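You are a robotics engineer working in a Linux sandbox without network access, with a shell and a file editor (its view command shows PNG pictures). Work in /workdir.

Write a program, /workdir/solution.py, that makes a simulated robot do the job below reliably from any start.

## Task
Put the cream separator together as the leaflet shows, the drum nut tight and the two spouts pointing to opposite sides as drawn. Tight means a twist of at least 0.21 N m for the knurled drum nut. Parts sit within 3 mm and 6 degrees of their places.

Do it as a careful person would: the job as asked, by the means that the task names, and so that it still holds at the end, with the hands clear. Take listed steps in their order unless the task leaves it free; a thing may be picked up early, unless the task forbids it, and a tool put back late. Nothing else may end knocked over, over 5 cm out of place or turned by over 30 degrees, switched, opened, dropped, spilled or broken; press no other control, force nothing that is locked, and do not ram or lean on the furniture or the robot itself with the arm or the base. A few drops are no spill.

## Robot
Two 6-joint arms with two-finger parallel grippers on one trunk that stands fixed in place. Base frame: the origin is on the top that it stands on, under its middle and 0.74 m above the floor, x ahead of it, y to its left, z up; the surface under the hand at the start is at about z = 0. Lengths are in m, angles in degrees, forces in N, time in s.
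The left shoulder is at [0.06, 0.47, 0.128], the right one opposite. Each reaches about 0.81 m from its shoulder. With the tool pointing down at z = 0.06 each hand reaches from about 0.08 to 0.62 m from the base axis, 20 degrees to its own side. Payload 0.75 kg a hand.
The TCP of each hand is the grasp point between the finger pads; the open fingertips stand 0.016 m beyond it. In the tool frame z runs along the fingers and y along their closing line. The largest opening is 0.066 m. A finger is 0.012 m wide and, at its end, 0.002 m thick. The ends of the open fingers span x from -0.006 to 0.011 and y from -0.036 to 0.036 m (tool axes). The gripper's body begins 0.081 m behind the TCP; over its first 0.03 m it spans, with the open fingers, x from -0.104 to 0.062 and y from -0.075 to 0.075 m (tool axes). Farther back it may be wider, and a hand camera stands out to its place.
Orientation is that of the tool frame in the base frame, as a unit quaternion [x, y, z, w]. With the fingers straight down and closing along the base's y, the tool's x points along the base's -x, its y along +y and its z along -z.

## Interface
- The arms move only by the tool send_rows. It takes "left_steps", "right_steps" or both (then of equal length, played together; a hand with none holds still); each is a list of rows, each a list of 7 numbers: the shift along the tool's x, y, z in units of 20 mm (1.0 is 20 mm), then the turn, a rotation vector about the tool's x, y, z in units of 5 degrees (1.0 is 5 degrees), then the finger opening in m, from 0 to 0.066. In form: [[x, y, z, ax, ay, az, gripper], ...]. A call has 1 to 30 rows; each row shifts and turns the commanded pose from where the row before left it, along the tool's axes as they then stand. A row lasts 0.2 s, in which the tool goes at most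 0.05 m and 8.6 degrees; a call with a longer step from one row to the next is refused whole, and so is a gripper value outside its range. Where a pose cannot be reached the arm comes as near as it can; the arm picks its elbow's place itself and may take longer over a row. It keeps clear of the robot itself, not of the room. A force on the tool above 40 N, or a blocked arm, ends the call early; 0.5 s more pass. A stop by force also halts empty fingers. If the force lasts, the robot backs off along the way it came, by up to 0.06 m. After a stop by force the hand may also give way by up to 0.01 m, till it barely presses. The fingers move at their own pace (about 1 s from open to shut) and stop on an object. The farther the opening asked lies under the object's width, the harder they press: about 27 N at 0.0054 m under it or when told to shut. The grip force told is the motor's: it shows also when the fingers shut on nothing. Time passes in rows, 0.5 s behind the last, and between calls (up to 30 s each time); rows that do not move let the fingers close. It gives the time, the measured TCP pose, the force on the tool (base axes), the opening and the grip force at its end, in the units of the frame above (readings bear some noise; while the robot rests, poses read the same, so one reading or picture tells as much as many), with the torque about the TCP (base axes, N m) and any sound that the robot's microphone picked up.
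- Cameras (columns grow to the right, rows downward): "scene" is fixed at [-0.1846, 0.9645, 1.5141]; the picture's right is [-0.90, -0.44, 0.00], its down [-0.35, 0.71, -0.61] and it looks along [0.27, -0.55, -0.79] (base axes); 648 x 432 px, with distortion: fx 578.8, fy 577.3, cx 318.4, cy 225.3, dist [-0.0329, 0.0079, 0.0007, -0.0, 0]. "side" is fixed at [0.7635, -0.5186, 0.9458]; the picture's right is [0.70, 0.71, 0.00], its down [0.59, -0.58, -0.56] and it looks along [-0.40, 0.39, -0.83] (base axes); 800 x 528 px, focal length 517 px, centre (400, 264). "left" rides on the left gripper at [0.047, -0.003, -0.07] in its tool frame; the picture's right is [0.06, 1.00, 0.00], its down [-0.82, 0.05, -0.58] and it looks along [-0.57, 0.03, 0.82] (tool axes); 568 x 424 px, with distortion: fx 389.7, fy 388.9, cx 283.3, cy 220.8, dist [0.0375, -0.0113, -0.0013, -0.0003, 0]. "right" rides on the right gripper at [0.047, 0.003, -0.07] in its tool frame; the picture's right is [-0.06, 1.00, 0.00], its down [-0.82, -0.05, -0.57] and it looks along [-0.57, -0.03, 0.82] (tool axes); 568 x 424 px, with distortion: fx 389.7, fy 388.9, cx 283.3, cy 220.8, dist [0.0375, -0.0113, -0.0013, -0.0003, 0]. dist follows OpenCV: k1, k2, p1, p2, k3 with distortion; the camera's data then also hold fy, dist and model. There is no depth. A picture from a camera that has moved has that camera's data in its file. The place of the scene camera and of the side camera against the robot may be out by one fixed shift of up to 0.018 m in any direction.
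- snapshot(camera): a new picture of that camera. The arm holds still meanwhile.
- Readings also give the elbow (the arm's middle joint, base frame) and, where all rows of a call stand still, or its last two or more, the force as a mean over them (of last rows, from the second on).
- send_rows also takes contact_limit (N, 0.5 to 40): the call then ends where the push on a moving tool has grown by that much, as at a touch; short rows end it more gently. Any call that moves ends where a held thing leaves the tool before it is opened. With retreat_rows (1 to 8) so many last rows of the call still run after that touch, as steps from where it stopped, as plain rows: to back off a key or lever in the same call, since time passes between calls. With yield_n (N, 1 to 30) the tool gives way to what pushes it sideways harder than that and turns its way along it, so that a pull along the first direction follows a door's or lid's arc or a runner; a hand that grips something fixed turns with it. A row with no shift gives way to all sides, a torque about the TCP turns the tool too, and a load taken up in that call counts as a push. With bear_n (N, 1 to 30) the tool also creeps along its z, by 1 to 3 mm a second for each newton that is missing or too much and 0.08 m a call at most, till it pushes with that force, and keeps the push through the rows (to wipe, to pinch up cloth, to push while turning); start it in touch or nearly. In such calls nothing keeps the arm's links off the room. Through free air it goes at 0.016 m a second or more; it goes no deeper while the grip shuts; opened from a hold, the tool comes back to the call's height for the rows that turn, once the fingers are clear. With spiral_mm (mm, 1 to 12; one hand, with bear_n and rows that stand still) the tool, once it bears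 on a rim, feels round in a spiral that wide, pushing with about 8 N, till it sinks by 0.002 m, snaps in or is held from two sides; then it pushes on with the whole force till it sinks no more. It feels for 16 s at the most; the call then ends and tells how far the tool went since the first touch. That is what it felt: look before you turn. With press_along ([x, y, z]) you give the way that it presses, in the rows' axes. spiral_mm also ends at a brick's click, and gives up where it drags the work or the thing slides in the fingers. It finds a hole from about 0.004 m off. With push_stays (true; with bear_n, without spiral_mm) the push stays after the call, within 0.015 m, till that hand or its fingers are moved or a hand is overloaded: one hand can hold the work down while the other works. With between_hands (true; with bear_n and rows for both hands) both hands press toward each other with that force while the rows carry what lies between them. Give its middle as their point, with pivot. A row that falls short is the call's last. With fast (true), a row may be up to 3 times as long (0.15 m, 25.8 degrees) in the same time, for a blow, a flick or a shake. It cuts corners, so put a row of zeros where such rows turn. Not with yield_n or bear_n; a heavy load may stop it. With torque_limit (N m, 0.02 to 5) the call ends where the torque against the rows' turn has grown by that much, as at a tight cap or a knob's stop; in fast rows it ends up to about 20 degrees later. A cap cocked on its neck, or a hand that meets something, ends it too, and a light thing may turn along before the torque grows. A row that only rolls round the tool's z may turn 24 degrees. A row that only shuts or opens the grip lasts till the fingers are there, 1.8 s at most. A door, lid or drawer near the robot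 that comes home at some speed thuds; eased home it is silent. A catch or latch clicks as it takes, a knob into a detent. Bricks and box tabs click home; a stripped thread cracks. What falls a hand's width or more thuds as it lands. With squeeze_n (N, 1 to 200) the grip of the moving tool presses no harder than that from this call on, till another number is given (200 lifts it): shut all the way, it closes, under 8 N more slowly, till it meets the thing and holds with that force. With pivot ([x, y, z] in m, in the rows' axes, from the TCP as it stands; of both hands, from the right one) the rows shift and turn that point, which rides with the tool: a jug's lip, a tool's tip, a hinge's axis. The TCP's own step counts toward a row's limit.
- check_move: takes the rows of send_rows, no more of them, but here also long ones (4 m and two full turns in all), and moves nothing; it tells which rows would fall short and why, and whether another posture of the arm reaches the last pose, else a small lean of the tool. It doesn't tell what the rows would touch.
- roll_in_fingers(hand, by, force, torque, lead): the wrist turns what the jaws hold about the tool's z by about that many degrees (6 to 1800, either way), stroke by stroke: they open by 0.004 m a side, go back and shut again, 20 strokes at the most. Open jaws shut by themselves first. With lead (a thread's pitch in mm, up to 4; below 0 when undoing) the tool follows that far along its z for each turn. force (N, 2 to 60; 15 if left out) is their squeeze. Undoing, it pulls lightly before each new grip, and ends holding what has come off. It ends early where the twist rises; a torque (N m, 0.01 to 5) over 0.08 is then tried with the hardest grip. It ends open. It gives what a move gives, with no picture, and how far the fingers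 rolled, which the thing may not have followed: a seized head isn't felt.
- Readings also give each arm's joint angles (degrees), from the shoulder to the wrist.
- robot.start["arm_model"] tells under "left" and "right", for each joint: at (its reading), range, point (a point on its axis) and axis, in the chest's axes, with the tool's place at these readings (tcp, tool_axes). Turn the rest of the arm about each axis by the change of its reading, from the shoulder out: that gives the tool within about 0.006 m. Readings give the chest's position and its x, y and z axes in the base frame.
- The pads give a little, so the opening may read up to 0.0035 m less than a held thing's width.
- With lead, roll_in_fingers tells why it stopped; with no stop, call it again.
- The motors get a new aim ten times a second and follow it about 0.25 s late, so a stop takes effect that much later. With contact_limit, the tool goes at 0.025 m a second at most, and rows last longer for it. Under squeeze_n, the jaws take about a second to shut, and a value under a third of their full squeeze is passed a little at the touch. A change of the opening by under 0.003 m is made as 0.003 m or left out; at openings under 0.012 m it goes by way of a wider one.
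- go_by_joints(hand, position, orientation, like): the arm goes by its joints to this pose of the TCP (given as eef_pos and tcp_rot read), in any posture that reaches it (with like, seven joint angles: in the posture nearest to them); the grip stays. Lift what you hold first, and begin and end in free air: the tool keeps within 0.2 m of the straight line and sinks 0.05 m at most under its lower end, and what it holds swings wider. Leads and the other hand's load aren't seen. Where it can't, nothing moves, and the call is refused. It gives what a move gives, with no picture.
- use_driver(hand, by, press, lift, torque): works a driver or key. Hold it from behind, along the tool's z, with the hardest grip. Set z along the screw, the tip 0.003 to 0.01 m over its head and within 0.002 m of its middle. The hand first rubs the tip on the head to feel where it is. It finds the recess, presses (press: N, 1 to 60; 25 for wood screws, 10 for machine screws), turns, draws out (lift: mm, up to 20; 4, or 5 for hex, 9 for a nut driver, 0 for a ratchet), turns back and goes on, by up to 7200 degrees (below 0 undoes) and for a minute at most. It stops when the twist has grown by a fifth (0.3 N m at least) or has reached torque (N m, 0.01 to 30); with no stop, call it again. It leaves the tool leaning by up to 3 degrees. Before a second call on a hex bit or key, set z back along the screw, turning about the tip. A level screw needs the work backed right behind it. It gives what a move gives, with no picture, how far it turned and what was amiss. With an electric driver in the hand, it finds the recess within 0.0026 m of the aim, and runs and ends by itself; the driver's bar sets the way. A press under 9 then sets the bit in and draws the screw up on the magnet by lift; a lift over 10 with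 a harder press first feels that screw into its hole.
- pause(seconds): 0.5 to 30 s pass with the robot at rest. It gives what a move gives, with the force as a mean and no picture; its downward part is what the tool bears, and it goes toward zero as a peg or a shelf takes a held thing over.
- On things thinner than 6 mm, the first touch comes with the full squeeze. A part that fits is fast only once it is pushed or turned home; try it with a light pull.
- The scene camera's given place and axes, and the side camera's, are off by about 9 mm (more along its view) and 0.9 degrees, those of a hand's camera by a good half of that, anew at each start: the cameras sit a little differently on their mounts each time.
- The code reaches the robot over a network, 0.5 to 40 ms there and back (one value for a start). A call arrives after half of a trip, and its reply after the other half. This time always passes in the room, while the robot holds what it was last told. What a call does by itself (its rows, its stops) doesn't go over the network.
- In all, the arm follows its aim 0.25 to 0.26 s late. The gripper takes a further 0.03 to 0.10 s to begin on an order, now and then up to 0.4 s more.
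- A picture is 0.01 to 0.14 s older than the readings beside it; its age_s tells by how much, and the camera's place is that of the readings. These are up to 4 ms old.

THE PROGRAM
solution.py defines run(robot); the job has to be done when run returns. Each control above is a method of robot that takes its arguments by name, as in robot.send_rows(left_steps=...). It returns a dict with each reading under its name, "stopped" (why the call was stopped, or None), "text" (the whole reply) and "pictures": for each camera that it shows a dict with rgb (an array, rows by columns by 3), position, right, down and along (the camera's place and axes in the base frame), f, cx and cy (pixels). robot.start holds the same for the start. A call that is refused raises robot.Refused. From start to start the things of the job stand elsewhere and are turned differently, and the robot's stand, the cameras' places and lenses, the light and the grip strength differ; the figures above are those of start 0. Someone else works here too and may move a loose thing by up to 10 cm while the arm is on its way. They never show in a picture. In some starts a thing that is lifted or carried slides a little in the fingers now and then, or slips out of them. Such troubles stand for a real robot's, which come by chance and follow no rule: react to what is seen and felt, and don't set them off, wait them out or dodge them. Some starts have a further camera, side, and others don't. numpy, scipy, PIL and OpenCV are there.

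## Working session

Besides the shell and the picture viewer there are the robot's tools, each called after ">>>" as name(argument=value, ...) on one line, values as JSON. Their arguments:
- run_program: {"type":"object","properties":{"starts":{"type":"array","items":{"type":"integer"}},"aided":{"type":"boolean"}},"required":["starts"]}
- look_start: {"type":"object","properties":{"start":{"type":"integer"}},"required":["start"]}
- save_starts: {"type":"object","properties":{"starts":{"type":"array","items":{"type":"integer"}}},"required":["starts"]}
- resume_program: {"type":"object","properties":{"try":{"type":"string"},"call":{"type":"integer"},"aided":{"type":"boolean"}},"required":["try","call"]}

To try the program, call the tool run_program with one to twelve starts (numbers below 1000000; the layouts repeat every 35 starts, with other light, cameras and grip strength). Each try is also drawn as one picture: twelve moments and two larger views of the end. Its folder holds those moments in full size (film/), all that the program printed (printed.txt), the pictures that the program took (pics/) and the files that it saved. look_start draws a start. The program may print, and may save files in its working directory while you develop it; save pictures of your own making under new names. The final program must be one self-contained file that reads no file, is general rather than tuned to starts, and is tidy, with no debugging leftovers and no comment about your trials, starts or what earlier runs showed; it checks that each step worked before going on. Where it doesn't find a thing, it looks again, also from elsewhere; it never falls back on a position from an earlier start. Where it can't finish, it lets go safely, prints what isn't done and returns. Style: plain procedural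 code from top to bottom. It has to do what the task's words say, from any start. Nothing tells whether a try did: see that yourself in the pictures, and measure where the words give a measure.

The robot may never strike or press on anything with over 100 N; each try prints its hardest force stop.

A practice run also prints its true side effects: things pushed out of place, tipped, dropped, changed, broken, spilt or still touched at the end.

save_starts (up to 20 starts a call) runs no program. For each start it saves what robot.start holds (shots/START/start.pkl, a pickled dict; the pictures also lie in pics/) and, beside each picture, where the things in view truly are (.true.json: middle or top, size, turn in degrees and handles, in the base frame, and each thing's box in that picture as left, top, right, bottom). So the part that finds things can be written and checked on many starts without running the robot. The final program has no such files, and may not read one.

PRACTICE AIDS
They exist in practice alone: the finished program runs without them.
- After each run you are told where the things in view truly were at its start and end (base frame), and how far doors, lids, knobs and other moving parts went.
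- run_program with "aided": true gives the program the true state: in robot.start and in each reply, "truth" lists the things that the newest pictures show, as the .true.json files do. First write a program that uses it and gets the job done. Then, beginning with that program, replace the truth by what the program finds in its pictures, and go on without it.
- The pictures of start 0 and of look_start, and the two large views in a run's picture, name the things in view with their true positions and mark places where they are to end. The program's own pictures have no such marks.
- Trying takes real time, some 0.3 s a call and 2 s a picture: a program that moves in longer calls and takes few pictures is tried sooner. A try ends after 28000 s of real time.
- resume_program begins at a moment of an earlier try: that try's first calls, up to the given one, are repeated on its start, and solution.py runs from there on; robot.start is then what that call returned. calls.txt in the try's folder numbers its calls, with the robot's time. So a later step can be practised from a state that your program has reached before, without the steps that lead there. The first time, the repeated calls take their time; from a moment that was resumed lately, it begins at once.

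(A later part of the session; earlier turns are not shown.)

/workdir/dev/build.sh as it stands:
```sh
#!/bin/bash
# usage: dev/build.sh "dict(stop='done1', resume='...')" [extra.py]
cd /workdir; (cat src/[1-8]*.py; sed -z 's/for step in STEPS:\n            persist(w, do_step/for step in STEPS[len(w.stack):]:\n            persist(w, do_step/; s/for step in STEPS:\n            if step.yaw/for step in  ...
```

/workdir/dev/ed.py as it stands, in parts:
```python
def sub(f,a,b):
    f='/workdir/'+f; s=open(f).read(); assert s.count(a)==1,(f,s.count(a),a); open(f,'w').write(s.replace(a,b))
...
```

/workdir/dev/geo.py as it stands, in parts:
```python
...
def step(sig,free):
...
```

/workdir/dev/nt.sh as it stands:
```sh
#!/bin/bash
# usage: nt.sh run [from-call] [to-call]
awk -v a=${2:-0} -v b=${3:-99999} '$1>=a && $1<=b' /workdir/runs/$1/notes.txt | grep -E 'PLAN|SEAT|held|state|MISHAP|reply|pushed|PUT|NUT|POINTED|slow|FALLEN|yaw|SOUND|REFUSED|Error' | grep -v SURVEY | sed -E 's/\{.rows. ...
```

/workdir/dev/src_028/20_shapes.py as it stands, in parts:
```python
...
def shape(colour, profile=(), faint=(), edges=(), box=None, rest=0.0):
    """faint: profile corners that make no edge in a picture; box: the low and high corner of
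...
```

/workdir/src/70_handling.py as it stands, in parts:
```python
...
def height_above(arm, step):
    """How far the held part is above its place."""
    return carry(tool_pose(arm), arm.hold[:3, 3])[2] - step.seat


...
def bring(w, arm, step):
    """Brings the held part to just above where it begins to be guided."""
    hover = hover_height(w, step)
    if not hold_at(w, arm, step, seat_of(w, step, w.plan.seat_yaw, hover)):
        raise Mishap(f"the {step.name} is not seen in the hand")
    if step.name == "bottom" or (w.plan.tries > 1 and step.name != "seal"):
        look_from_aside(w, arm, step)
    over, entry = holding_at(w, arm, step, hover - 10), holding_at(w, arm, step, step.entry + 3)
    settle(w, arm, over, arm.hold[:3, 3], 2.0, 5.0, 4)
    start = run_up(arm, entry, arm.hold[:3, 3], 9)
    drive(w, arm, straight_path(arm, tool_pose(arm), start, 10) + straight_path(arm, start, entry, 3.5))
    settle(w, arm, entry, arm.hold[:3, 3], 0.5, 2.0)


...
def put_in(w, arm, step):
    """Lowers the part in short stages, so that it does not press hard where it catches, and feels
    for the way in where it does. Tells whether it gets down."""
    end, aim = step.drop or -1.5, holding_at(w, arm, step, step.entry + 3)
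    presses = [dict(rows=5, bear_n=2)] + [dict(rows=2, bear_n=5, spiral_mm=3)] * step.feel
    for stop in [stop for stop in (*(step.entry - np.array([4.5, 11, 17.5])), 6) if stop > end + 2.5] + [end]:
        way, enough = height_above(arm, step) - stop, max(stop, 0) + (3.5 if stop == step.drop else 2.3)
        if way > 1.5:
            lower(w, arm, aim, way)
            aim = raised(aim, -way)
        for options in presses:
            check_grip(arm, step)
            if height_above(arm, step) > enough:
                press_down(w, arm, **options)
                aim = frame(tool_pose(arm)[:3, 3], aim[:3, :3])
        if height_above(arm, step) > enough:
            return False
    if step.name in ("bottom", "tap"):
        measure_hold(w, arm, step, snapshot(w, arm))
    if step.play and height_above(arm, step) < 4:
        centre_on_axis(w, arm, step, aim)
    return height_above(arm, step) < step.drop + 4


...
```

```bash
cd /workdir; W=200 dev/nt.sh 027_start89 688 800; echo; W=200 dev/nt.sh 027_start107 730 776; echo; W=200 dev/nt.sh 027_start85 255 320; echo; W=200 dev/nt.sh 027_start115 586 632
```

```text
688 1220 SEAT bowl 0.9 203 [-0.3 1.7 202.7] lean [0.1 0.] mate [-0.0 2.0]
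690 1224 FALLEN? tap 690 11 [459. -61. 15.] [0.8 -0.5 -0.0] q0.94
692 1234 FALLEN? tap 692 0
692 1234 FALLEN tap [460.6 -58.7 13.7] lean [48.6 -30.2] axis [0.8 -0.5 -0.0] low 0.21
692 1234 PLAN tap loose [461. -59. 14.] lean 92 None
692 1234 PLAN tap loose [461. -59. 14.] lean 92 ('right', 'ASIDE', 'tilt', 84, 'place', 0, 'cost', 27.0)
694 1247 slow way 31 3.46
700 1264 slow way 31 6.48
703 1278 held right q 0.9 share 0.5 change [0.6 -0.5 -1.2] [0.0 0.5 -0.5] fit-hold [-0.1 0.1 0.0] lean [8.5 -9.2] w 20.5
706 1284 PUT DOWN tap gone [300. -120. 1.] lean 12
708 1290 FALLEN? tap 708 5 [293. -111. 6.] [0.6 -0.7 0.1] q0.86
710 1299 FALLEN? tap 710 0
710 1299 FALLEN tap [294.7 -111.6 5.4] lean [37.2 -43.1] axis [0.6 -0.7 0.1] low -0.08
710 1299 PLAN tap loose [295. -112. 5.] lean 84 ('right', '', 'tilt', 49, 'place', 52, 'cost', 6.9)
719 1325 slow way 31 7.16
722 1340 held right q 0.9 share 0.6 change [-1.0 0.0 0.0] [0.2 -0.3 -0.1] fit-hold [-0.0 -0.0 0.1] lean [-0.6 -0.0] w 20.4
729 1353 state lower 7.1 [0.6 0.6 17.5] yaw 111.8 lean [-0.4 -0.1] F [7.1, 7.1, 4.8]
730 1355 state press 'bear_n': 2} [0.3 0.1 8.7] yaw 111.8 lean [-0.2 -0.0] F [7.0, 8.2, 3.3]
731 1356 state lower 2.7 [-0.3 0.2 7.5] yaw 111.8 lean [-0.0 -0.0] F [-0.1, -0.9, 2.0]
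732 1358 state lower 9.0 [0.3 1.2 2.5] yaw 111.8 lean [-0.2 -0.2] F [5.6, 6.6, 3.7]
733 1359 state press 'bear_n': 2} [0.3 1.2 2.5] yaw 111.8 lean [-0.6 -0.8] F [4.7, 6.2, 4.7]
733 1359 MISHAP the tap does not go in
737 1363 held right q 0.9 share 0.6 change [1.9 0.1 2.0] [-0.3 -0.0 0.0] fit-hold [0.0 0.0 -0.0] lean [-0.0 -0.4] w 20.4
739 1367 held left q 0.7 share 0.8 change [2.3 -5.2 -2.6] [2.5 1.4 -3.4] fit-hold [-1.3 1.8 0.3] lean [-2.6 3.3] w 20.4
747 1384 state lower 6.9 [-0.2 -0.0 17.4] yaw 111.9 lean [-0.2 -0.2] F [7.8, 7.6, 5.9]
748 1386 state press 'bear_n': 2} [-0.3 -0.2 17.5] yaw 111.8 lean [-0.7 -0.7] F [7.1, 6.4, 7.2]
748 1386 MISHAP the tap does not go in
752 1389 held right q 0.9 share 0.6 change [-2.4 5.4 2.2] [-3.0 -1.3 3.0] fit-hold [0. 0.0 -0.0] lean [2.4 -3.7] w 20.4
754 1391 held right q 0.9 share 0.6 change [0.1 0.1 0.1] [0.0 -0.0 0.1] fit-hold [0. 0.0 -0.1] lean [0.1 -0.0] w 20.4
756 1394 held left q 0.7 share 0.8 change [2.5 -5.5 -2.2] [2.4 1.4 -3.9] fit-hold [-1.6 2.2 0.4] lean [-2.5 3.8] w 20.4
760 1404 state lower 7.5 [-0.1 0.1 18.4] yaw 111.9 lean [-0.2 -0.5] F [7.0, 7.4, 6.0]
761 1405 state press 'bear_n': 2} [-0.1 0.1 18.5] yaw 111.9 lean [-0.3 -0.7] F [6.3, 5.5, 5.0]
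761 1405 MISHAP the tap does not go in
765 1409 held right q 0.9 share 0.6 change [-0.8 6.0 2.9] [-3.5 -1.1 3.2] fit-hold [0.0 0.0 -0.0] lean [3.0 -3.8] w 20.4
767 1411 held right q 0.9 share 0.6 change [-0.4 -0.4 0.1] [-0.2 -0.1 -0.3] fit-hold [0.1 0.0 0.1] lean [-0.3 -0.3] w 20.4
769 1414 held left q 0.7 share 0.8 change [0.8 -0.0 -1.2] [-0.7 0.2 -1.] fit-hold [1.3 -2.2 0.1] lean [-0.3 0.] w 20.4
777 1431 state lower 5.6 [-0.2 0.7 16.3] yaw 112.0 lean [-0.0 0.0] F [5.8, 6.7, 4.7]
778 1433 state press 'bear_n': 2} [0. 0.3 4.6] yaw 112.0 lean [-0.1 0.1] F [6.3, 7.8, 4.3]
779 1434 state lower 6.1 [0.5 1.2 0.2] yaw 112.1 lean [-0.3 -0.1] F [4.9, 6.7, 3.9]
780 1434 held right q 0.8 share 0.6 change [-0.4 0.3 0.4] [-1.3 -0.0 -0.6] fit-hold [0.3 0.3 -0.3] lean [-0.1 -0.3] w 20.4
785 1441 SEAT tap 0.8 213 [-0.4 2.7 212.3] lean [-0.1 0.3] mate [-1.3 1.5]
788 1450 yaw skim spout True 87.0 -> 86.34
796 1465 yaw skim spout True 90.4 -> 89.53
796 1465 POINTED skim spout 89.53
799 1476 yaw cream spout True -90.0 -> -88.22
799 1476 POINTED cream spout -88.22

733 1337 SEAT bowl 0.8 203 [0.2 0.2 202.9] lean [0.1 0.1] mate [1.6 -0.1]
733 1337 PLAN tap standing [543. -264. 0.] lean 0 ('right', '', 'tilt', 49, 'place', 55, 'cost', 6.2)
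733 1337 slow way 25 1.75
735 1346 MISHAP the tap is not where it was
737 1350 FALLEN? tap 737 0
739 1354 PLAN tap standing [540. -247. 0.] lean 0 ('right', '', 'tilt', 49, 'place', 55, 'cost', 6.2)
741 1358 MISHAP the tap is not where it was
743 1362 PLAN tap standing [539. -247. 0.] lean 0 ('right', '', 'tilt', 49, 'place', 55, 'cost', 6.2)
747 1368 MISHAP the tap is not where it was
749 1371 PLAN tap standing [536. -250. 0.] lean 0 ('right', '', 'tilt', 49, 'place', 55, 'cost', 6.3)
757 1388 slow way 21 5.06
759 1399 held right q 0.9 share 0.5 change [-0.6 -0.2 -0.1] [0.1 0.1 -0.1] fit-hold [0.0 0.0 0.0] lean [0.0 0.4] w 20.7
762 1405 state lower 8.1 [0.3 0.9 14.4] yaw 85.1 lean [-0.1 -0.1] F [7.6, 11.0, 5.6]
763 1406 state lower 7.0 [-0.2 0.6 6.7] yaw 85.2 lean [-0.1 -0.0] F [7.1, 10.9, 5.0]
764 1408 state lower 8.3 [-0.9 0.3 0.2] yaw 85.3 lean [-0.3 -0.4] F [7.7, 11.6, 5.0]
765 1408 held right q 0.9 share 0.5 change [0.1 -0.2 -0.1] [0.0 0.1 -0.0] fit-hold [0.0 -0.0 -0.0] lean [-0.4 -0.3] w 20.7
769 1413 SEAT tap 0.9 213 [1.2 0.0 213.3] lean [-0.0 -0.0] mate [0.9 -0.5]
772 1422 yaw skim spout True 89.7 -> 89.47
772 1422 POINTED skim spout 89.47
775 1432 yaw cream spout True -90.7 -> -90.08
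775 1432 POINTED cream spout -90.08

258 475 held left q 0.6 share 0.7 change [-1.3 0.5 -4.3] [1.4 1.0 -0.6] fit-hold [0. 0.0 0.0] lean [1.5 -0.1] w 49.2
266 492 state lower 8.9 [2.5 -0.0 15.2] yaw 17.8 lean [-0.2 0.6] F [2.5, -3.4, 7.8]
267 493 state press 'bear_n': 2} [1.8 1.0 14.9] yaw 17.7 lean [-0.0 0.2] F [-3.7, 5.6, 3.0]
267 493 MISHAP the disc does not go in
271 498 held left q 0.8 share 0.6 change [-0.7 -0.9 -1.1] [-3.4 18.1 -2.1] fit-hold [-0.1 0.0 0.0] lean [9.1 -15.0] w 49.2
273 500 held left q 0.9 share 0.6 change [-0.2 -0.1 0.3] [0.2 -0.2 -0.2] fit-hold [0.1 -0.3 0.0] lean [0.7 0.1] w 49.2
275 503 held right q 0.7 share 1.0 change [-1.5 0.6 1.0] [0.2 -1.0 0.2] fit-hold [1.3 0.9 -0.3] lean [0.1 1.1] w 49.2
281 516 state lower 5.9 [1.4 -0.3 16.0] yaw 18.0 lean [-0.0 0.6] F [-0.9, -1.0, 4.9]
282 518 state press 'bear_n': 2} [1.4 -0.3 15.7] yaw 18.0 lean [-0.0 0.6] F [-0.9, 0.2, 4.9]
282 518 MISHAP the disc does not go in
286 523 held left q 0.9 share 0.6 change [0.6 -0.2 -0.3] [-0.2 2.7 -0.2] fit-hold [-0.0 0.0 -0.] lean [1.4 -2.2] w 49.2
288 524 held left q 0.9 share 0.6 change [0.6 -0.1 -0.3] [-0.1 -0.0 -0.0] fit-hold [-0.2 0.3 -0.1] lean [0.2 0.2] w 49.2
290 527 held right q 0.7 share 1.0 change [-1.1 0.6 0.4] [0.0 -0.5 0.0] fit-hold [1.4 1.1 -0.3] lean [-0.1 0.7] w 49.2
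292 533 MISHAP a place is out of reach
295 535 held left q 0.9 share 0.6 change [0.6 -0.5 -0.4] [0.0 0.3 0.0] fit-hold [-0.4 0.5 -0.0] lean [0.3 -0.4] w 49.2
297 538 held right q 0.7 share 1.0 change [-0.9 0.5 0.2] [0.0 -0.5 0.0] fit-hold [1.6 1.4 -0.4] lean [0.0 0.] w 49.2
299 544 MISHAP a place is out of reach
300 545 slow way 31 1.78
303 555 held left q 0.9 share 0.6 change [1.6 -0.8 -1.2] [-0.8 0.8 -0.5] fit-hold [0.0 -0.0 -0.] lean [0.4 0.5] w 49.2
305 559 state press 'bear_n': 2} [-46.7 216.4 -93.8] yaw 160.6 lean [0.1 -0.3] F [0.2, -0.2, 6.1]
307 562 PUT DOWN disc loose [361. 147. 21.] lean 0
307 562 PLAN disc loose [361. 147. 21.] lean 0 ('right', '', 'tilt', 35, 'place', 49, 'cost', 6.2)
320 586 held right q 0.9 share 0.7 change [-0.5 0.4 -2.4] [-0.9 5.1 1.5] fit-hold [-0.0 0. 0.0] lean [4.9 2.5] w 50.2

586 1026 SEAT float 0.8 183 [1.0 0.9 183.4] lean [-0.2 -0.3] mate [0.9 1.1]
586 1026 PLAN bowl standing [612. -526. 0.] lean 0 ('right', '', 'tilt', 21, 'place', 19, 'cost', 1.2)
598 1051 held left q 0.5 share 1.0 change [-6.8 -4.9 0.6] [6.5 -2.7 0.6] fit-hold [-1.8 2.8 0.4] lean [-4.1 5.1] w 2.4
600 1055 held NOT SEEN right
602 1057 held NOT SEEN right
604 1058 held NOT SEEN right
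609 1068 state lower 8.6 [0.8 0.1 8.8] yaw 33.4 lean [-0.7 -0.6] F [7.4, 4.8, 7.8]
610 1069 state press 'bear_n': 2} [0.5 0.2 8.9] yaw 33.4 lean [-0.7 -0.6] F [5.6, 3.5, 5.0]
610 1069 MISHAP the bowl does not go in
615 1076 held left q 0.7 share 1.0 change [14.4 2.9 0.9] [-5.0 4.4 -4.2] fit-hold [0.2 -0.4 -0.1] lean [5.0 -1.4] w 2.4
617 1080 held right q 0.8 share 0.1 change [-0.1 -1.4 -0.1] [0.6 0.0 0.2] fit-hold [-0.1 -0.4 0.4] lean [4.9 -0.9] w 2.2
619 1082 held right q 0.8 share 0.1 change [-0.1 -0.1 -0.0] [0.0 0.0 0.0] fit-hold [-0.0 -0.1 0.2] lean [0.4 0.7] w 2.2
621 1085 held left q 0.7 share 1.0 change [0.5 0.0 0.9] [-0.0 0.1 0.0] fit-hold [0.0 -0.1 -0.3] lean [0.4 0.5] w 2.2
625 1095 state lower 7.6 [-0.3 0.2 0.8] yaw 33.7 lean [-0.3 0.2] F [8.0, 7.1, 2.1]
626 1096 state lower 2.4 [0.0 0.2 0.0] yaw 33.8 lean [-0.4 0.1] F [8.4, 8.5, 3.7]
630 1102 SEAT bowl 0.8 203 [0.9 0.6 203.1] lean [0.0 0.1] mate [0.9 1.2]
630 1102 PLAN tap standing [482. -434. 0.] lean 0 ('right', '', 'tilt', 28, 'place', 49, 'cost', 2.3)
```

```bash
cd /workdir; cat > /tmp/e.py <<'EOF'
import sys; sys.path.insert(0,'dev')
from ed import *
f='src/70_handling.py'
sub(f,'''        if height_above(arm, step) > enough:
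            return False
''','''        if height_above(arm, step) > max(enough, 4):
            return False
''')
sub(f,'''(w.plan.tries > 1 and step.name != "seal"):''','''(w.plan.tries > 1 and arm.held.shape.colour != "black"):''')
EOF
python /tmp/e.py; rm -rf dev/src_028; cp -r src dev/src_029; dev/build.sh "dict(limit=2500, only=[14,15,16,17,18,19])"; cat dev/fake.py | head -60
```

```text
"""Offline stand-in for the robot (own renderer, no physics), for testing the program's logic."""
import sys, os, pickle, shutil, json
sys.path.insert(0, '/workdir/dev')
import glob
os.environ['LAY'] = sys.argv[1]
_CFG = eval(os.environ.get('CFG', 'dict()'))
exec(''.join(open(f).read() for f in sorted(glob.glob('/workdir/src/*.py'))) + (open(os.environ['EXTRA']).read() if 'EXTRA' in os.environ else '') + open('/workdir/dev/harness.py').read())
COL = dict(red=(150, 35, 35), white=(225, 225, 225), black=(40, 40, 42), yellow=(200, 165, 40), blue=(50, 110, 190), orange=(235, 115, 35))
def quads(form):
    Q = []; a = np.linspace(0, 2 * np.pi, 41); c = np.c_[np.cos(a), np.sin(a), 0 * a]
    P = form.profile
    for p0, p1 in zip(P, P[1:]):
        L = np.linspace(p0, p1, int(length(p1 - p0) / 12) + 2)
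        for (r0, z0), (r1, z1) in zip(L, L[1:]):
            A, B = c * r0 + z0 * Z, c * r1 + z1 * Z; Q.append(np.stack([A[:-1], A[1:], B[1:], B[:-1]], 1))
    return np.concatenate(Q)
def boxq(lo, hi):
    g = grid(*zip(lo, hi)); return g[[[0, 1, 3, 2], [4, 6, 7, 5], [0, 4, 5, 1], [2, 3, 7, 6], [0, 2, 6, 4], [1, 5, 7, 3]]]
class Fake:
    class Refused(Exception): pass
    def __init__(s, lay, seed=0):
        s.rng = np.random.default_rng(seed); s.t = 0; s.tight = 0; s.held_rows = 0; s.drops = eval(os.environ.get('DROPS', '{}')); s.things = []; s.arms = {}; s.seated = []; s.worst = (99, None)
        for n, x, y, yaw in lay['things']:
            t = make_thing(n, frame([x, y, SHAPES[n].rest], turn(yaw * DEG * Z))); t.q = quads(t.shape); s.things.append(t)
            if 'spout' in n:
                e = np.array(MARKS[n], float); t.q = np.concatenate([t.q, [[e[0][0], e[0][1], e[1][1], e[1][0]], [e[3][0], e[3][1], e[2][1], e[2][0]], [e[2][0], e[2][1], e[0][1], e[0][0]] - 7 * Z]])
            if n == 'seal':
                k = make_thing('seal stand', t.pose @ frame([0, 0, -16])); k.q = np.concatenate([boxq((-36, -40, 0), (36, 40, 6))]); k.low = True; s.things.append(k)
        x, y, yaw = lay['leaflet']; t = make_thing('leaflet', frame([x, y, 0], turn(yaw * DEG * Z) @ LEAFLET_LEAN))
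        t.q = np.array([[(0, a, b), (0, a, b + 29), (0, a + 42, b + 29), (0, a + 42, b)] for a in range(-210, 210, 42) for b in range(0, 290, 29)], float); s.things.append(t)
        s.base = s.things[[t.name for t in s.things].index('base')]
        S = pickle.load(open('/workdir/shots/0/start.pkl', 'rb'))
        for h in HANDS:
            a = make_arm(h); a.read = read_joints(S, h); a.command = chain(h, a.read)[0]; a.offsets = s.rng.normal(0, 1.8, 6) * DEG
            a.pic = {k: v for k, v in S['pictures'][h].items() if k != 'rgb'}; a.told_mount = invert(a.command) @ make_view(S['pictures'][h]).told
            a.mount = moved(a.told_mount, s.rng.normal(0, 3, 3), s.rng.normal(0, .2, 3) * DEG); a.trail = s.rng.normal(0, .08, 6) * DEG * np.ones((2, 1)); s.arms[h] = a
        s.start = s.reply(); s.start['pictures'] = {h: s.picture(h) for h in HANDS}
    def picture(s, h):
        a = s.arms[h]; told = chain(h, a.read)[0] @ a.told_mount; p = dict(a.pic, position=told[:3, 3] / 1000, right=told[:3, 0], down=told[:3, 1], along=told[:3, 2], rgb=np.zeros((424, 568, 3), np.uint8))
        v = make_view(p); v.pose = tool_pose(a) @ a.mount; eye = v.pose[:3, 3]; im = np.full((424 * 3, 568 * 3, 3), 128, np.uint8); Q = []; C = []; D = []
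        for t in s.things:
            q = carry(t.pose, t.q); n = unit(np.cross(q[:, 2] - q[:, 0], q[:, 3] - q[:, 1])); ok = (local(v.pose, q)[..., 2].min(1) > 15) & ((n * (eye - q[:, 0])).sum(1) > 0)
            Q.append(q[ok]); C.append(np.outer(.7 + .28 * n[ok] @ unit(np.array([.3, .2, 1])), COL[t.shape.colour])); D.append(length(q[ok].mean(1) - eye) + 200 * hasattr(t, 'low'))
        Q, C, D = map(np.concatenate, (Q, C, D)); px = project(v, Q); ok = (px.max(1) > 0).all(1) & (px.min(1) < v.size).all(1) & (np.abs(px).max((1, 2)) < 1500)
        px = (((px + .5) * 3 - .5) * 16).round().astype(np.int32)
        for i in np.flatnonzero(ok)[np.argsort(-D[ok])]: cv2.fillConvexPoly(im, px[i], C[i].tolist(), 8, 4)
        v.pose = a.mount; c = finger_corners(a.width)
        for side in (1, -1): cv2.fillPoly(im, [(((project(v, np.vstack([c[0] + [[0, 60, -40], [3, 60, -14], [3, 6.3, -14]], c, c[-1] + [[-9, 2.5, -24], [0, 60, -24]]]) * [1, side, 1]) + .5) * 3 - .5) * 16).round().astype(np.int32)], (30, 30, 30), 8, 4)
        im = cv2.GaussianBlur(cv2.resize(im, (568, 424), interpolation=cv2.INTER_AREA), (0, 0), .6)
        p['rgb'] = np.clip(im + s.rng.normal(0, 1.5, im.shape), 0, 255).astype(np.uint8); return p
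    def reply(s, stopped=None):
        r = dict(t=round(s.t, 1), stopped=stopped, text='', pictures={})
        for h, a in s.arms.items():
            p = chain(h, a.read)[0]; j = a.read / DEG * JOINT_SIGNS[h]
            r.update({h + '_eef_pos': p[:3, 3] / 1000, h + '_tcp_rot': Rotation.from_matrix(p[:3, :3]).as_quat(), h + '_force': [0, 0, 0], h + '_moment': [0, 0, .5 * s.tight], h + '_gripper_width': a.width / 1000, h + '_grip_force': 0, h + '_joint angles': np.r_[j[:2], 0, j[2:]]})
        return r
    def snapshot(s, camera): return dict(pictures={camera: s.picture(camera) if camera != 'scene' else pickle.load(open(f'/workdir/shots/{sys.argv[1]}/start.pkl', 'rb'))['pictures']['scene']})
    def follow(s, a):
        aim = unchain(a.hand, a.command); assert aim is not None and (aim > JOINT_RANGE[0]).all() and (aim < JOINT_RANGE[1]).all(), ('unreachable aim', aim)
        back, forth = trailing(a, aim); q = np.clip(a.read, aim - forth, aim - back); a.read = q + (q != a.read) * s.rng.normal(0, .04, 6) * DEG
```

>>> run_program(starts=[87,101,94,104,86,84,96,115])

```text
start 87: the program ran to its end; ended at 463 s after 243 calls; force stops 0; side effects: none; picture: runs/029_start87/film.png
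truly, at the start (base frame, m): drum bottom middle [0.183, -0.09, 0.05], turned 132.0 degrees; drum seal middle [0.29, 0.041, 0.018], turned -96.0 degrees; milk distributor middle [0.567, 0.428, 0.027], turned 89.0 degrees; cone disc middle [0.319, 0.472, 0.028], turned -95.0 degrees; cone disc middle [0.312, 0.393, 0.028], turned -95.0 degrees; cone disc middle [0.306, 0.313, 0.028], turned -95.0 degrees; cone disc middle [0.398, 0.466, 0.028], turned -95.0 degrees; cone disc middle [0.392, 0.386, 0.028], turned -95.0 degrees; cone disc middle [0.385, 0.306, 0.028], turned -95.0 degrees; cone disc middle [0.478, 0.459, 0.028], turned -95.0 degrees; cone disc middle [0.472, 0.38, 0.028], turned -95.0 degrees; brass top disc middle [0.465, 0.3, 0.032], turned -95.0 degrees; drum hood middle [0.353, 0.175, 0.031], turned 138.0 degrees; skim milk spout middle [0.297, -0.197, 0.034], turned -92.0 degrees; cream spout middle [0.445, -0.202, 0.027], turned -83.0 degrees; float chamber middle [0.232, -0.373, 0.019], turned 92.0 degrees
truly, at the end (base frame, m): drum bottom middle [0.183, -0.09, 0.05], turned 132.0 degrees; drum seal middle [0.29, 0.041, 0.018], turned -96.0 degrees; milk distributor middle [0.567, 0.428, 0.027], turned 89.0 degrees; cone disc middle [0.319, 0.472, 0.028], turned -95.0 degrees; cone disc middle [0.312, 0.393, 0.028], turned -95.0 degrees; cone disc middle [0.306, 0.313, 0.028], turned -95.0 degrees; cone disc middle [0.398, 0.466, 0.028], turned -95.0 degrees; cone disc middle [0.392, 0.386, 0.028], turned -95.0 degrees; cone disc middle [0.385, 0.306, 0.028], turned -95.0 degrees; cone disc middle [0.478, 0.459, 0.028], turned -95.0 degrees; cone disc middle [0.472, 0.38, 0.028], turned -95.0 degrees; brass top disc middle [0.465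, 0.3, 0.032], turned -95.0 degrees; drum hood middle [0.353, 0.175, 0.031], turned 138.0 degrees; skim milk spout middle [0.409, 0.062, 0.099], turned 90.0 degrees; cream spout middle [0.409, -0.003, 0.151], turned -90.0 degrees; float chamber middle [0.408, 0.03, 0.19], turned 28.0 degrees
The cream separator is put together.
calls 243 t 463.4 cpu 46 steps 6

start 101: the program ran to its end; ended at 388 s after 208 calls; force stops 0; side effects: none; picture: runs/029_start101/film.png
truly, at the start (base frame, m): drum bottom middle [0.23, 0.344, 0.05], turned -29.0 degrees; drum seal middle [0.214, 0.081, 0.018], turned -99.0 degrees; milk distributor middle [0.45, 0.143, 0.027], turned 174.0 degrees; cone disc middle [0.392, 0.482, 0.028], turned -99.0 degrees; cone disc middle [0.38, 0.403, 0.028], turned -99.0 degrees; cone disc middle [0.368, 0.324, 0.028], turned -99.0 degrees; cone disc middle [0.471, 0.47, 0.028], turned -99.0 degrees; cone disc middle [0.459, 0.391, 0.028], turned -99.0 degrees; cone disc middle [0.447, 0.312, 0.028], turned -99.0 degrees; cone disc middle [0.55, 0.459, 0.028], turned -99.0 degrees; cone disc middle [0.538, 0.38, 0.028], turned -99.0 degrees; brass top disc middle [0.526, 0.3, 0.032], turned -99.0 degrees; drum hood middle [0.511, -0.004, 0.031], turned 145.0 degrees; skim milk spout middle [0.13, -0.136, 0.034], turned -152.0 degrees; cream spout middle [0.412, -0.18, 0.027], turned -91.0 degrees; float chamber middle [0.277, -0.406, 0.019], turned -148.0 degrees
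truly, at the end (base frame, m): drum bottom middle [0.23, 0.344, 0.05], turned -29.0 degrees; drum seal middle [0.214, 0.081, 0.018], turned -99.0 degrees; milk distributor middle [0.45, 0.143, 0.027], turned 174.0 degrees; cone disc middle [0.392, 0.482, 0.028], turned -99.0 degrees; cone disc middle [0.38, 0.403, 0.028], turned -99.0 degrees; cone disc middle [0.368, 0.324, 0.028], turned -99.0 degrees; cone disc middle [0.471, 0.47, 0.028], turned -99.0 degrees; cone disc middle [0.459, 0.391, 0.028], turned -99.0 degrees; cone disc middle [0.447, 0.312, 0.028], turned -99.0 degrees; cone disc middle [0.55, 0.459, 0.028], turned -99.0 degrees; cone disc middle [0.538, 0.38, 0.028], turned -99.0 degrees; brass top disc middle [0.526, 0.3, 0.032], turned -99.0 degrees; drum hood middle [0.511, -0.004, 0.031], turned 145.0 degrees; skim milk spout middle [0.41, 0.063, 0.099], turned 89.0 degrees; cream spout middle [0.408, -0.002, 0.151], turned -92.0 degrees; float chamber middle [0.41, 0.031, 0.19], turned 171.0 degrees
The cream separator is put together.
calls 208 t 387.7 cpu 39 steps 6

start 94: the program ran to its end; ended at 431 s after 223 calls; force stops 0; side effects: none; picture: runs/029_start94/film.png
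truly, at the start (base frame, m): drum bottom middle [0.166, 0.183, 0.05], turned 178.0 degrees; drum seal middle [0.257, 0.01, 0.018], turned -79.0 degrees; milk distributor middle [0.29, 0.107, 0.027], turned 93.0 degrees; cone disc middle [0.357, 0.379, 0.028], turned -85.0 degrees; cone disc middle [0.364, 0.299, 0.028], turned -85.0 degrees; cone disc middle [0.372, 0.219, 0.028], turned -85.0 degrees; cone disc middle [0.437, 0.386, 0.028], turned -85.0 degrees; cone disc middle [0.444, 0.306, 0.028], turned -85.0 degrees; cone disc middle [0.451, 0.227, 0.028], turned -85.0 degrees; cone disc middle [0.517, 0.393, 0.028], turned -85.0 degrees; cone disc middle [0.524, 0.313, 0.028], turned -85.0 degrees; brass top disc middle [0.531, 0.234, 0.032], turned -85.0 degrees; drum hood middle [0.443, 0.109, 0.031], turned 35.0 degrees; skim milk spout middle [0.351, -0.217, 0.034], turned -53.0 degrees; cream spout middle [0.534, -0.384, 0.027], turned -86.0 degrees; float chamber middle [0.173, -0.225, 0.019], turned -56.0 degrees
truly, at the end (base frame, m): drum bottom middle [0.166, 0.183, 0.05], turned 178.0 degrees; drum seal middle [0.257, 0.01, 0.018], turned -79.0 degrees; milk distributor middle [0.29, 0.107, 0.027], turned 93.0 degrees; cone disc middle [0.357, 0.379, 0.028], turned -85.0 degrees; cone disc middle [0.364, 0.299, 0.028], turned -85.0 degrees; cone disc middle [0.372, 0.219, 0.028], turned -85.0 degrees; cone disc middle [0.437, 0.386, 0.028], turned -85.0 degrees; cone disc middle [0.444, 0.306, 0.028], turned -85.0 degrees; cone disc middle [0.451, 0.227, 0.028], turned -85.0 degrees; cone disc middle [0.517, 0.393, 0.028], turned -85.0 degrees; cone disc middle [0.524, 0.313, 0.028], turned -85.0 degrees; brass top disc middle [0.531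, 0.234, 0.032], turned -85.0 degrees; drum hood middle [0.443, 0.109, 0.031], turned 35.0 degrees; skim milk spout middle [0.41, 0.012, 0.099], turned 88.0 degrees; cream spout middle [0.408, -0.053, 0.152], turned -92.0 degrees; float chamber middle [0.409, -0.02, 0.19], turned -47.0 degrees
The cream separator is put together.
calls 223 t 430.9 cpu 47 steps 6

start 104: the program ran to its end; ended at 458 s after 231 calls; force stops 0; side effects: none; picture: runs/029_start104/film.png
truly, at the start (base frame, m): drum bottom middle [0.274, 0.04, 0.05], turned -162.0 degrees; drum seal middle [0.118, -0.049, 0.018], turned -90.0 degrees; milk distributor middle [0.157, 0.268, 0.027], turned -155.0 degrees; cone disc middle [0.276, 0.335, 0.028], turned -92.0 degrees; cone disc middle [0.273, 0.256, 0.028], turned -92.0 degrees; cone disc middle [0.269, 0.176, 0.028], turned -92.0 degrees; cone disc middle [0.356, 0.332, 0.028], turned -92.0 degrees; cone disc middle [0.353, 0.252, 0.028], turned -92.0 degrees; cone disc middle [0.349, 0.172, 0.028], turned -92.0 degrees; cone disc middle [0.436, 0.329, 0.028], turned -92.0 degrees; cone disc middle [0.433, 0.249, 0.028], turned -92.0 degrees; brass top disc middle [0.429, 0.169, 0.032], turned -92.0 degrees; drum hood middle [0.116, 0.069, 0.031], turned -39.0 degrees; skim milk spout middle [0.22, -0.273, 0.034], turned -90.0 degrees; cream spout middle [0.35, -0.238, 0.027], turned 86.0 degrees; float chamber middle [0.023, -0.233, 0.019], turned -136.0 degrees
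truly, at the end (base frame, m): drum bottom middle [0.274, 0.04, 0.05], turned -162.0 degrees; drum seal middle [0.118, -0.049, 0.018], turned -90.0 degrees; milk distributor middle [0.157, 0.268, 0.027], turned -155.0 degrees; cone disc middle [0.276, 0.335, 0.028], turned -92.0 degrees; cone disc middle [0.273, 0.256, 0.028], turned -92.0 degrees; cone disc middle [0.269, 0.176, 0.028], turned -92.0 degrees; cone disc middle [0.356, 0.332, 0.028], turned -92.0 degrees; cone disc middle [0.353, 0.252, 0.028], turned -92.0 degrees; cone disc middle [0.349, 0.172, 0.028], turned -92.0 degrees; cone disc middle [0.436, 0.329, 0.028], turned -92.0 degrees; cone disc middle [0.433, 0.249, 0.028], turned -92.0 degrees; brass top disc middle [0.429, 0.169, 0.032], turned -92.0 degrees; drum hood middle [0.116, 0.069, 0.031], turned -39.0 degrees; skim milk spout middle [0.31, -0.037, 0.099], turned 92.0 degrees; cream spout middle [0.311, -0.103, 0.151], turned -89.0 degrees; float chamber middle [0.31, -0.07, 0.19], turned -179.0 degrees
The cream separator is put together.
calls 231 t 458.1 cpu 44 steps 6

start 86: the program ran to its end; ended at 485 s after 274 calls; force stops 0; side effects: none; picture: runs/029_start86/film.png
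truly, at the start (base frame, m): drum bottom middle [0.116, -0.029, 0.05], turned -82.0 degrees; drum seal middle [0.232, -0.055, 0.018], turned -63.0 degrees; milk distributor middle [0.262, 0.326, 0.027], turned 96.0 degrees; cone disc middle [0.382, 0.342, 0.028], turned -102.0 degrees; cone disc middle [0.365, 0.264, 0.028], turned -102.0 degrees; cone disc middle [0.349, 0.185, 0.028], turned -102.0 degrees; cone disc middle [0.46, 0.325, 0.028], turned -102.0 degrees; cone disc middle [0.444, 0.247, 0.028], turned -102.0 degrees; cone disc middle [0.427, 0.169, 0.028], turned -102.0 degrees; cone disc middle [0.539, 0.308, 0.028], turned -102.0 degrees; cone disc middle [0.522, 0.23, 0.028], turned -102.0 degrees; brass top disc middle [0.505, 0.152, 0.032], turned -102.0 degrees; drum hood middle [0.201, 0.086, 0.031], turned -158.0 degrees; skim milk spout middle [0.235, -0.27, 0.034], turned -112.0 degrees; cream spout middle [0.426, -0.229, 0.027], turned -105.0 degrees; float chamber middle [0.237, -0.509, 0.019], turned -2.0 degrees
truly, at the end (base frame, m): drum bottom middle [0.116, -0.029, 0.05], turned -82.0 degrees; drum seal middle [0.232, -0.055, 0.018], turned -63.0 degrees; milk distributor middle [0.262, 0.326, 0.027], turned 96.0 degrees; cone disc middle [0.382, 0.342, 0.028], turned -102.0 degrees; cone disc middle [0.365, 0.264, 0.028], turned -102.0 degrees; cone disc middle [0.349, 0.185, 0.028], turned -102.0 degrees; cone disc middle [0.46, 0.325, 0.028], turned -102.0 degrees; cone disc middle [0.444, 0.247, 0.028], turned -102.0 degrees; cone disc middle [0.427, 0.169, 0.028], turned -102.0 degrees; cone disc middle [0.539, 0.308, 0.028], turned -102.0 degrees; cone disc middle [0.522, 0.23, 0.028], turned -102.0 degrees; brass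 top disc middle [0.505, 0.152, 0.032], turned -102.0 degrees; drum hood middle [0.201, 0.086, 0.031], turned -158.0 degrees; skim milk spout middle [0.412, -0.037, 0.099], turned 88.0 degrees; cream spout middle [0.411, -0.101, 0.151], turned -89.0 degrees; float chamber middle [0.411, -0.069, 0.19], turned 22.0 degrees
The cream separator is put together.
calls 274 t 484.8 cpu 58 steps 6

start 84: the program ran to its end; ended at 404 s after 213 calls; force stops 0; side effects: none; picture: runs/029_start84/film.png
truly, at the start (base frame, m): drum bottom middle [0.156, -0.07, 0.05], turned -164.0 degrees; drum seal middle [0.275, -0.064, 0.018], turned -114.0 degrees; milk distributor middle [0.64, 0.249, 0.027], turned -83.0 degrees; cone disc middle [0.34, 0.335, 0.028], turned -90.0 degrees; cone disc middle [0.34, 0.255, 0.028], turned -90.0 degrees; cone disc middle [0.34, 0.175, 0.028], turned -90.0 degrees; cone disc middle [0.42, 0.335, 0.028], turned -90.0 degrees; cone disc middle [0.42, 0.255, 0.028], turned -90.0 degrees; cone disc middle [0.42, 0.175, 0.028], turned -90.0 degrees; cone disc middle [0.5, 0.335, 0.028], turned -90.0 degrees; cone disc middle [0.5, 0.255, 0.028], turned -90.0 degrees; brass top disc middle [0.5, 0.175, 0.032], turned -90.0 degrees; drum hood middle [0.209, 0.237, 0.031], turned -77.0 degrees; skim milk spout middle [0.326, -0.29, 0.034], turned -92.0 degrees; cream spout middle [0.448, -0.241, 0.027], turned -88.0 degrees; float chamber middle [0.304, -0.477, 0.019], turned 29.0 degrees
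truly, at the end (base frame, m): drum bottom middle [0.156, -0.07, 0.05], turned -164.0 degrees; drum seal middle [0.275, -0.064, 0.018], turned -114.0 degrees; milk distributor middle [0.64, 0.249, 0.027], turned -83.0 degrees; cone disc middle [0.34, 0.335, 0.028], turned -90.0 degrees; cone disc middle [0.34, 0.255, 0.028], turned -90.0 degrees; cone disc middle [0.34, 0.175, 0.028], turned -90.0 degrees; cone disc middle [0.42, 0.335, 0.028], turned -90.0 degrees; cone disc middle [0.42, 0.255, 0.028], turned -90.0 degrees; cone disc middle [0.42, 0.175, 0.028], turned -90.0 degrees; cone disc middle [0.5, 0.335, 0.028], turned -90.0 degrees; cone disc middle [0.5, 0.255, 0.028], turned -90.0 degrees; brass top disc middle [0.5, 0.175, 0.032], turned -90.0 degrees; drum hood middle [0.209, 0.237, 0.031], turned -77.0 degrees; skim milk spout middle [0.41, -0.038, 0.099], turned 89.0 degrees; cream spout middle [0.41, -0.103, 0.151], turned -91.0 degrees; float chamber middle [0.41, -0.07, 0.19], turned 73.0 degrees
The cream separator is put together.
calls 213 t 403.9 cpu 40 steps 6

start 96: the program ran to its end; ended at 378 s after 194 calls; force stops 0; side effects: none; picture: runs/029_start96/film.png
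truly, at the start (base frame, m): drum bottom middle [0.313, 0.085, 0.05], turned -101.0 degrees; drum seal middle [0.175, -0.069, 0.018], turned -84.0 degrees; milk distributor middle [0.162, 0.03, 0.027], turned -58.0 degrees; cone disc middle [0.228, 0.36, 0.028], turned -80.0 degrees; cone disc middle [0.242, 0.282, 0.028], turned -80.0 degrees; cone disc middle [0.256, 0.203, 0.028], turned -80.0 degrees; cone disc middle [0.306, 0.375, 0.028], turned -80.0 degrees; cone disc middle [0.32, 0.296, 0.028], turned -80.0 degrees; cone disc middle [0.335, 0.217, 0.028], turned -80.0 degrees; cone disc middle [0.385, 0.389, 0.028], turned -80.0 degrees; cone disc middle [0.399, 0.31, 0.028], turned -80.0 degrees; brass top disc middle [0.413, 0.231, 0.032], turned -80.0 degrees; drum hood middle [0.577, 0.264, 0.031], turned -57.0 degrees; skim milk spout middle [0.09, -0.24, 0.034], turned -87.0 degrees; cream spout middle [0.328, -0.208, 0.027], turned 152.0 degrees; float chamber middle [0.259, -0.38, 0.019], turned -105.0 degrees
truly, at the end (base frame, m): drum bottom middle [0.313, 0.085, 0.05], turned -101.0 degrees; drum seal middle [0.175, -0.069, 0.018], turned -84.0 degrees; milk distributor middle [0.162, 0.03, 0.027], turned -58.0 degrees; cone disc middle [0.228, 0.36, 0.028], turned -80.0 degrees; cone disc middle [0.242, 0.282, 0.028], turned -80.0 degrees; cone disc middle [0.256, 0.203, 0.028], turned -80.0 degrees; cone disc middle [0.306, 0.375, 0.028], turned -80.0 degrees; cone disc middle [0.32, 0.296, 0.028], turned -80.0 degrees; cone disc middle [0.335, 0.217, 0.028], turned -80.0 degrees; cone disc middle [0.385, 0.389, 0.028], turned -80.0 degrees; cone disc middle [0.399, 0.31, 0.028], turned -80.0 degrees; brass top disc middle [0.413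, 0.231, 0.032], turned -80.0 degrees; drum hood middle [0.577, 0.264, 0.031], turned -57.0 degrees; skim milk spout middle [0.36, 0.012, 0.099], turned 90.0 degrees; cream spout middle [0.36, -0.052, 0.151], turned -90.0 degrees; float chamber middle [0.359, -0.02, 0.19], turned -24.0 degrees
The cream separator is put together.
calls 194 t 378.0 cpu 42 steps 6

start 115: the program ran to its end; ended at 346 s after 179 calls; force stops 0; side effects: none; picture: runs/029_start115/film.png
truly, at the start (base frame, m): drum bottom middle [0.509, -0.021, 0.05], turned -19.0 degrees; drum seal middle [0.211, -0.075, 0.018], turned -90.0 degrees; milk distributor middle [0.471, 0.079, 0.027], turned 17.0 degrees; cone disc middle [0.332, 0.326, 0.028], turned -89.0 degrees; cone disc middle [0.333, 0.246, 0.028], turned -89.0 degrees; cone disc middle [0.334, 0.166, 0.028], turned -89.0 degrees; cone disc middle [0.412, 0.327, 0.028], turned -89.0 degrees; cone disc middle [0.413, 0.247, 0.028], turned -89.0 degrees; cone disc middle [0.414, 0.167, 0.028], turned -89.0 degrees; cone disc middle [0.492, 0.328, 0.028], turned -89.0 degrees; cone disc middle [0.493, 0.248, 0.028], turned -89.0 degrees; brass top disc middle [0.494, 0.168, 0.032], turned -89.0 degrees; drum hood middle [0.221, 0.197, 0.031], turned 114.0 degrees; skim milk spout middle [0.223, -0.331, 0.034], turned -90.0 degrees; cream spout middle [0.351, -0.226, 0.027], turned -96.0 degrees; float chamber middle [0.4, -0.587, 0.019], turned 34.0 degrees
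truly, at the end (base frame, m): drum bottom middle [0.509, -0.021, 0.05], turned -19.0 degrees; drum seal middle [0.211, -0.075, 0.018], turned -90.0 degrees; milk distributor middle [0.471, 0.079, 0.027], turned 17.0 degrees; cone disc middle [0.332, 0.326, 0.028], turned -89.0 degrees; cone disc middle [0.333, 0.246, 0.028], turned -89.0 degrees; cone disc middle [0.334, 0.166, 0.028], turned -89.0 degrees; cone disc middle [0.412, 0.327, 0.028], turned -89.0 degrees; cone disc middle [0.413, 0.247, 0.028], turned -89.0 degrees; cone disc middle [0.414, 0.167, 0.028], turned -89.0 degrees; cone disc middle [0.492, 0.328, 0.028], turned -89.0 degrees; cone disc middle [0.493, 0.248, 0.028], turned -89.0 degrees; brass top disc middle [0.494, 0.168, 0.032], turned -89.0 degrees; drum hood middle [0.221, 0.197, 0.031], turned 114.0 degrees; skim milk spout middle [0.411, -0.037, 0.099], turned 90.0 degrees; cream spout middle [0.41, -0.102, 0.152], turned -90.0 degrees; float chamber middle [0.41, -0.07, 0.19], turned 60.0 degrees
The cream separator is put together.
calls 179 t 346.4 cpu 39 steps 6
```

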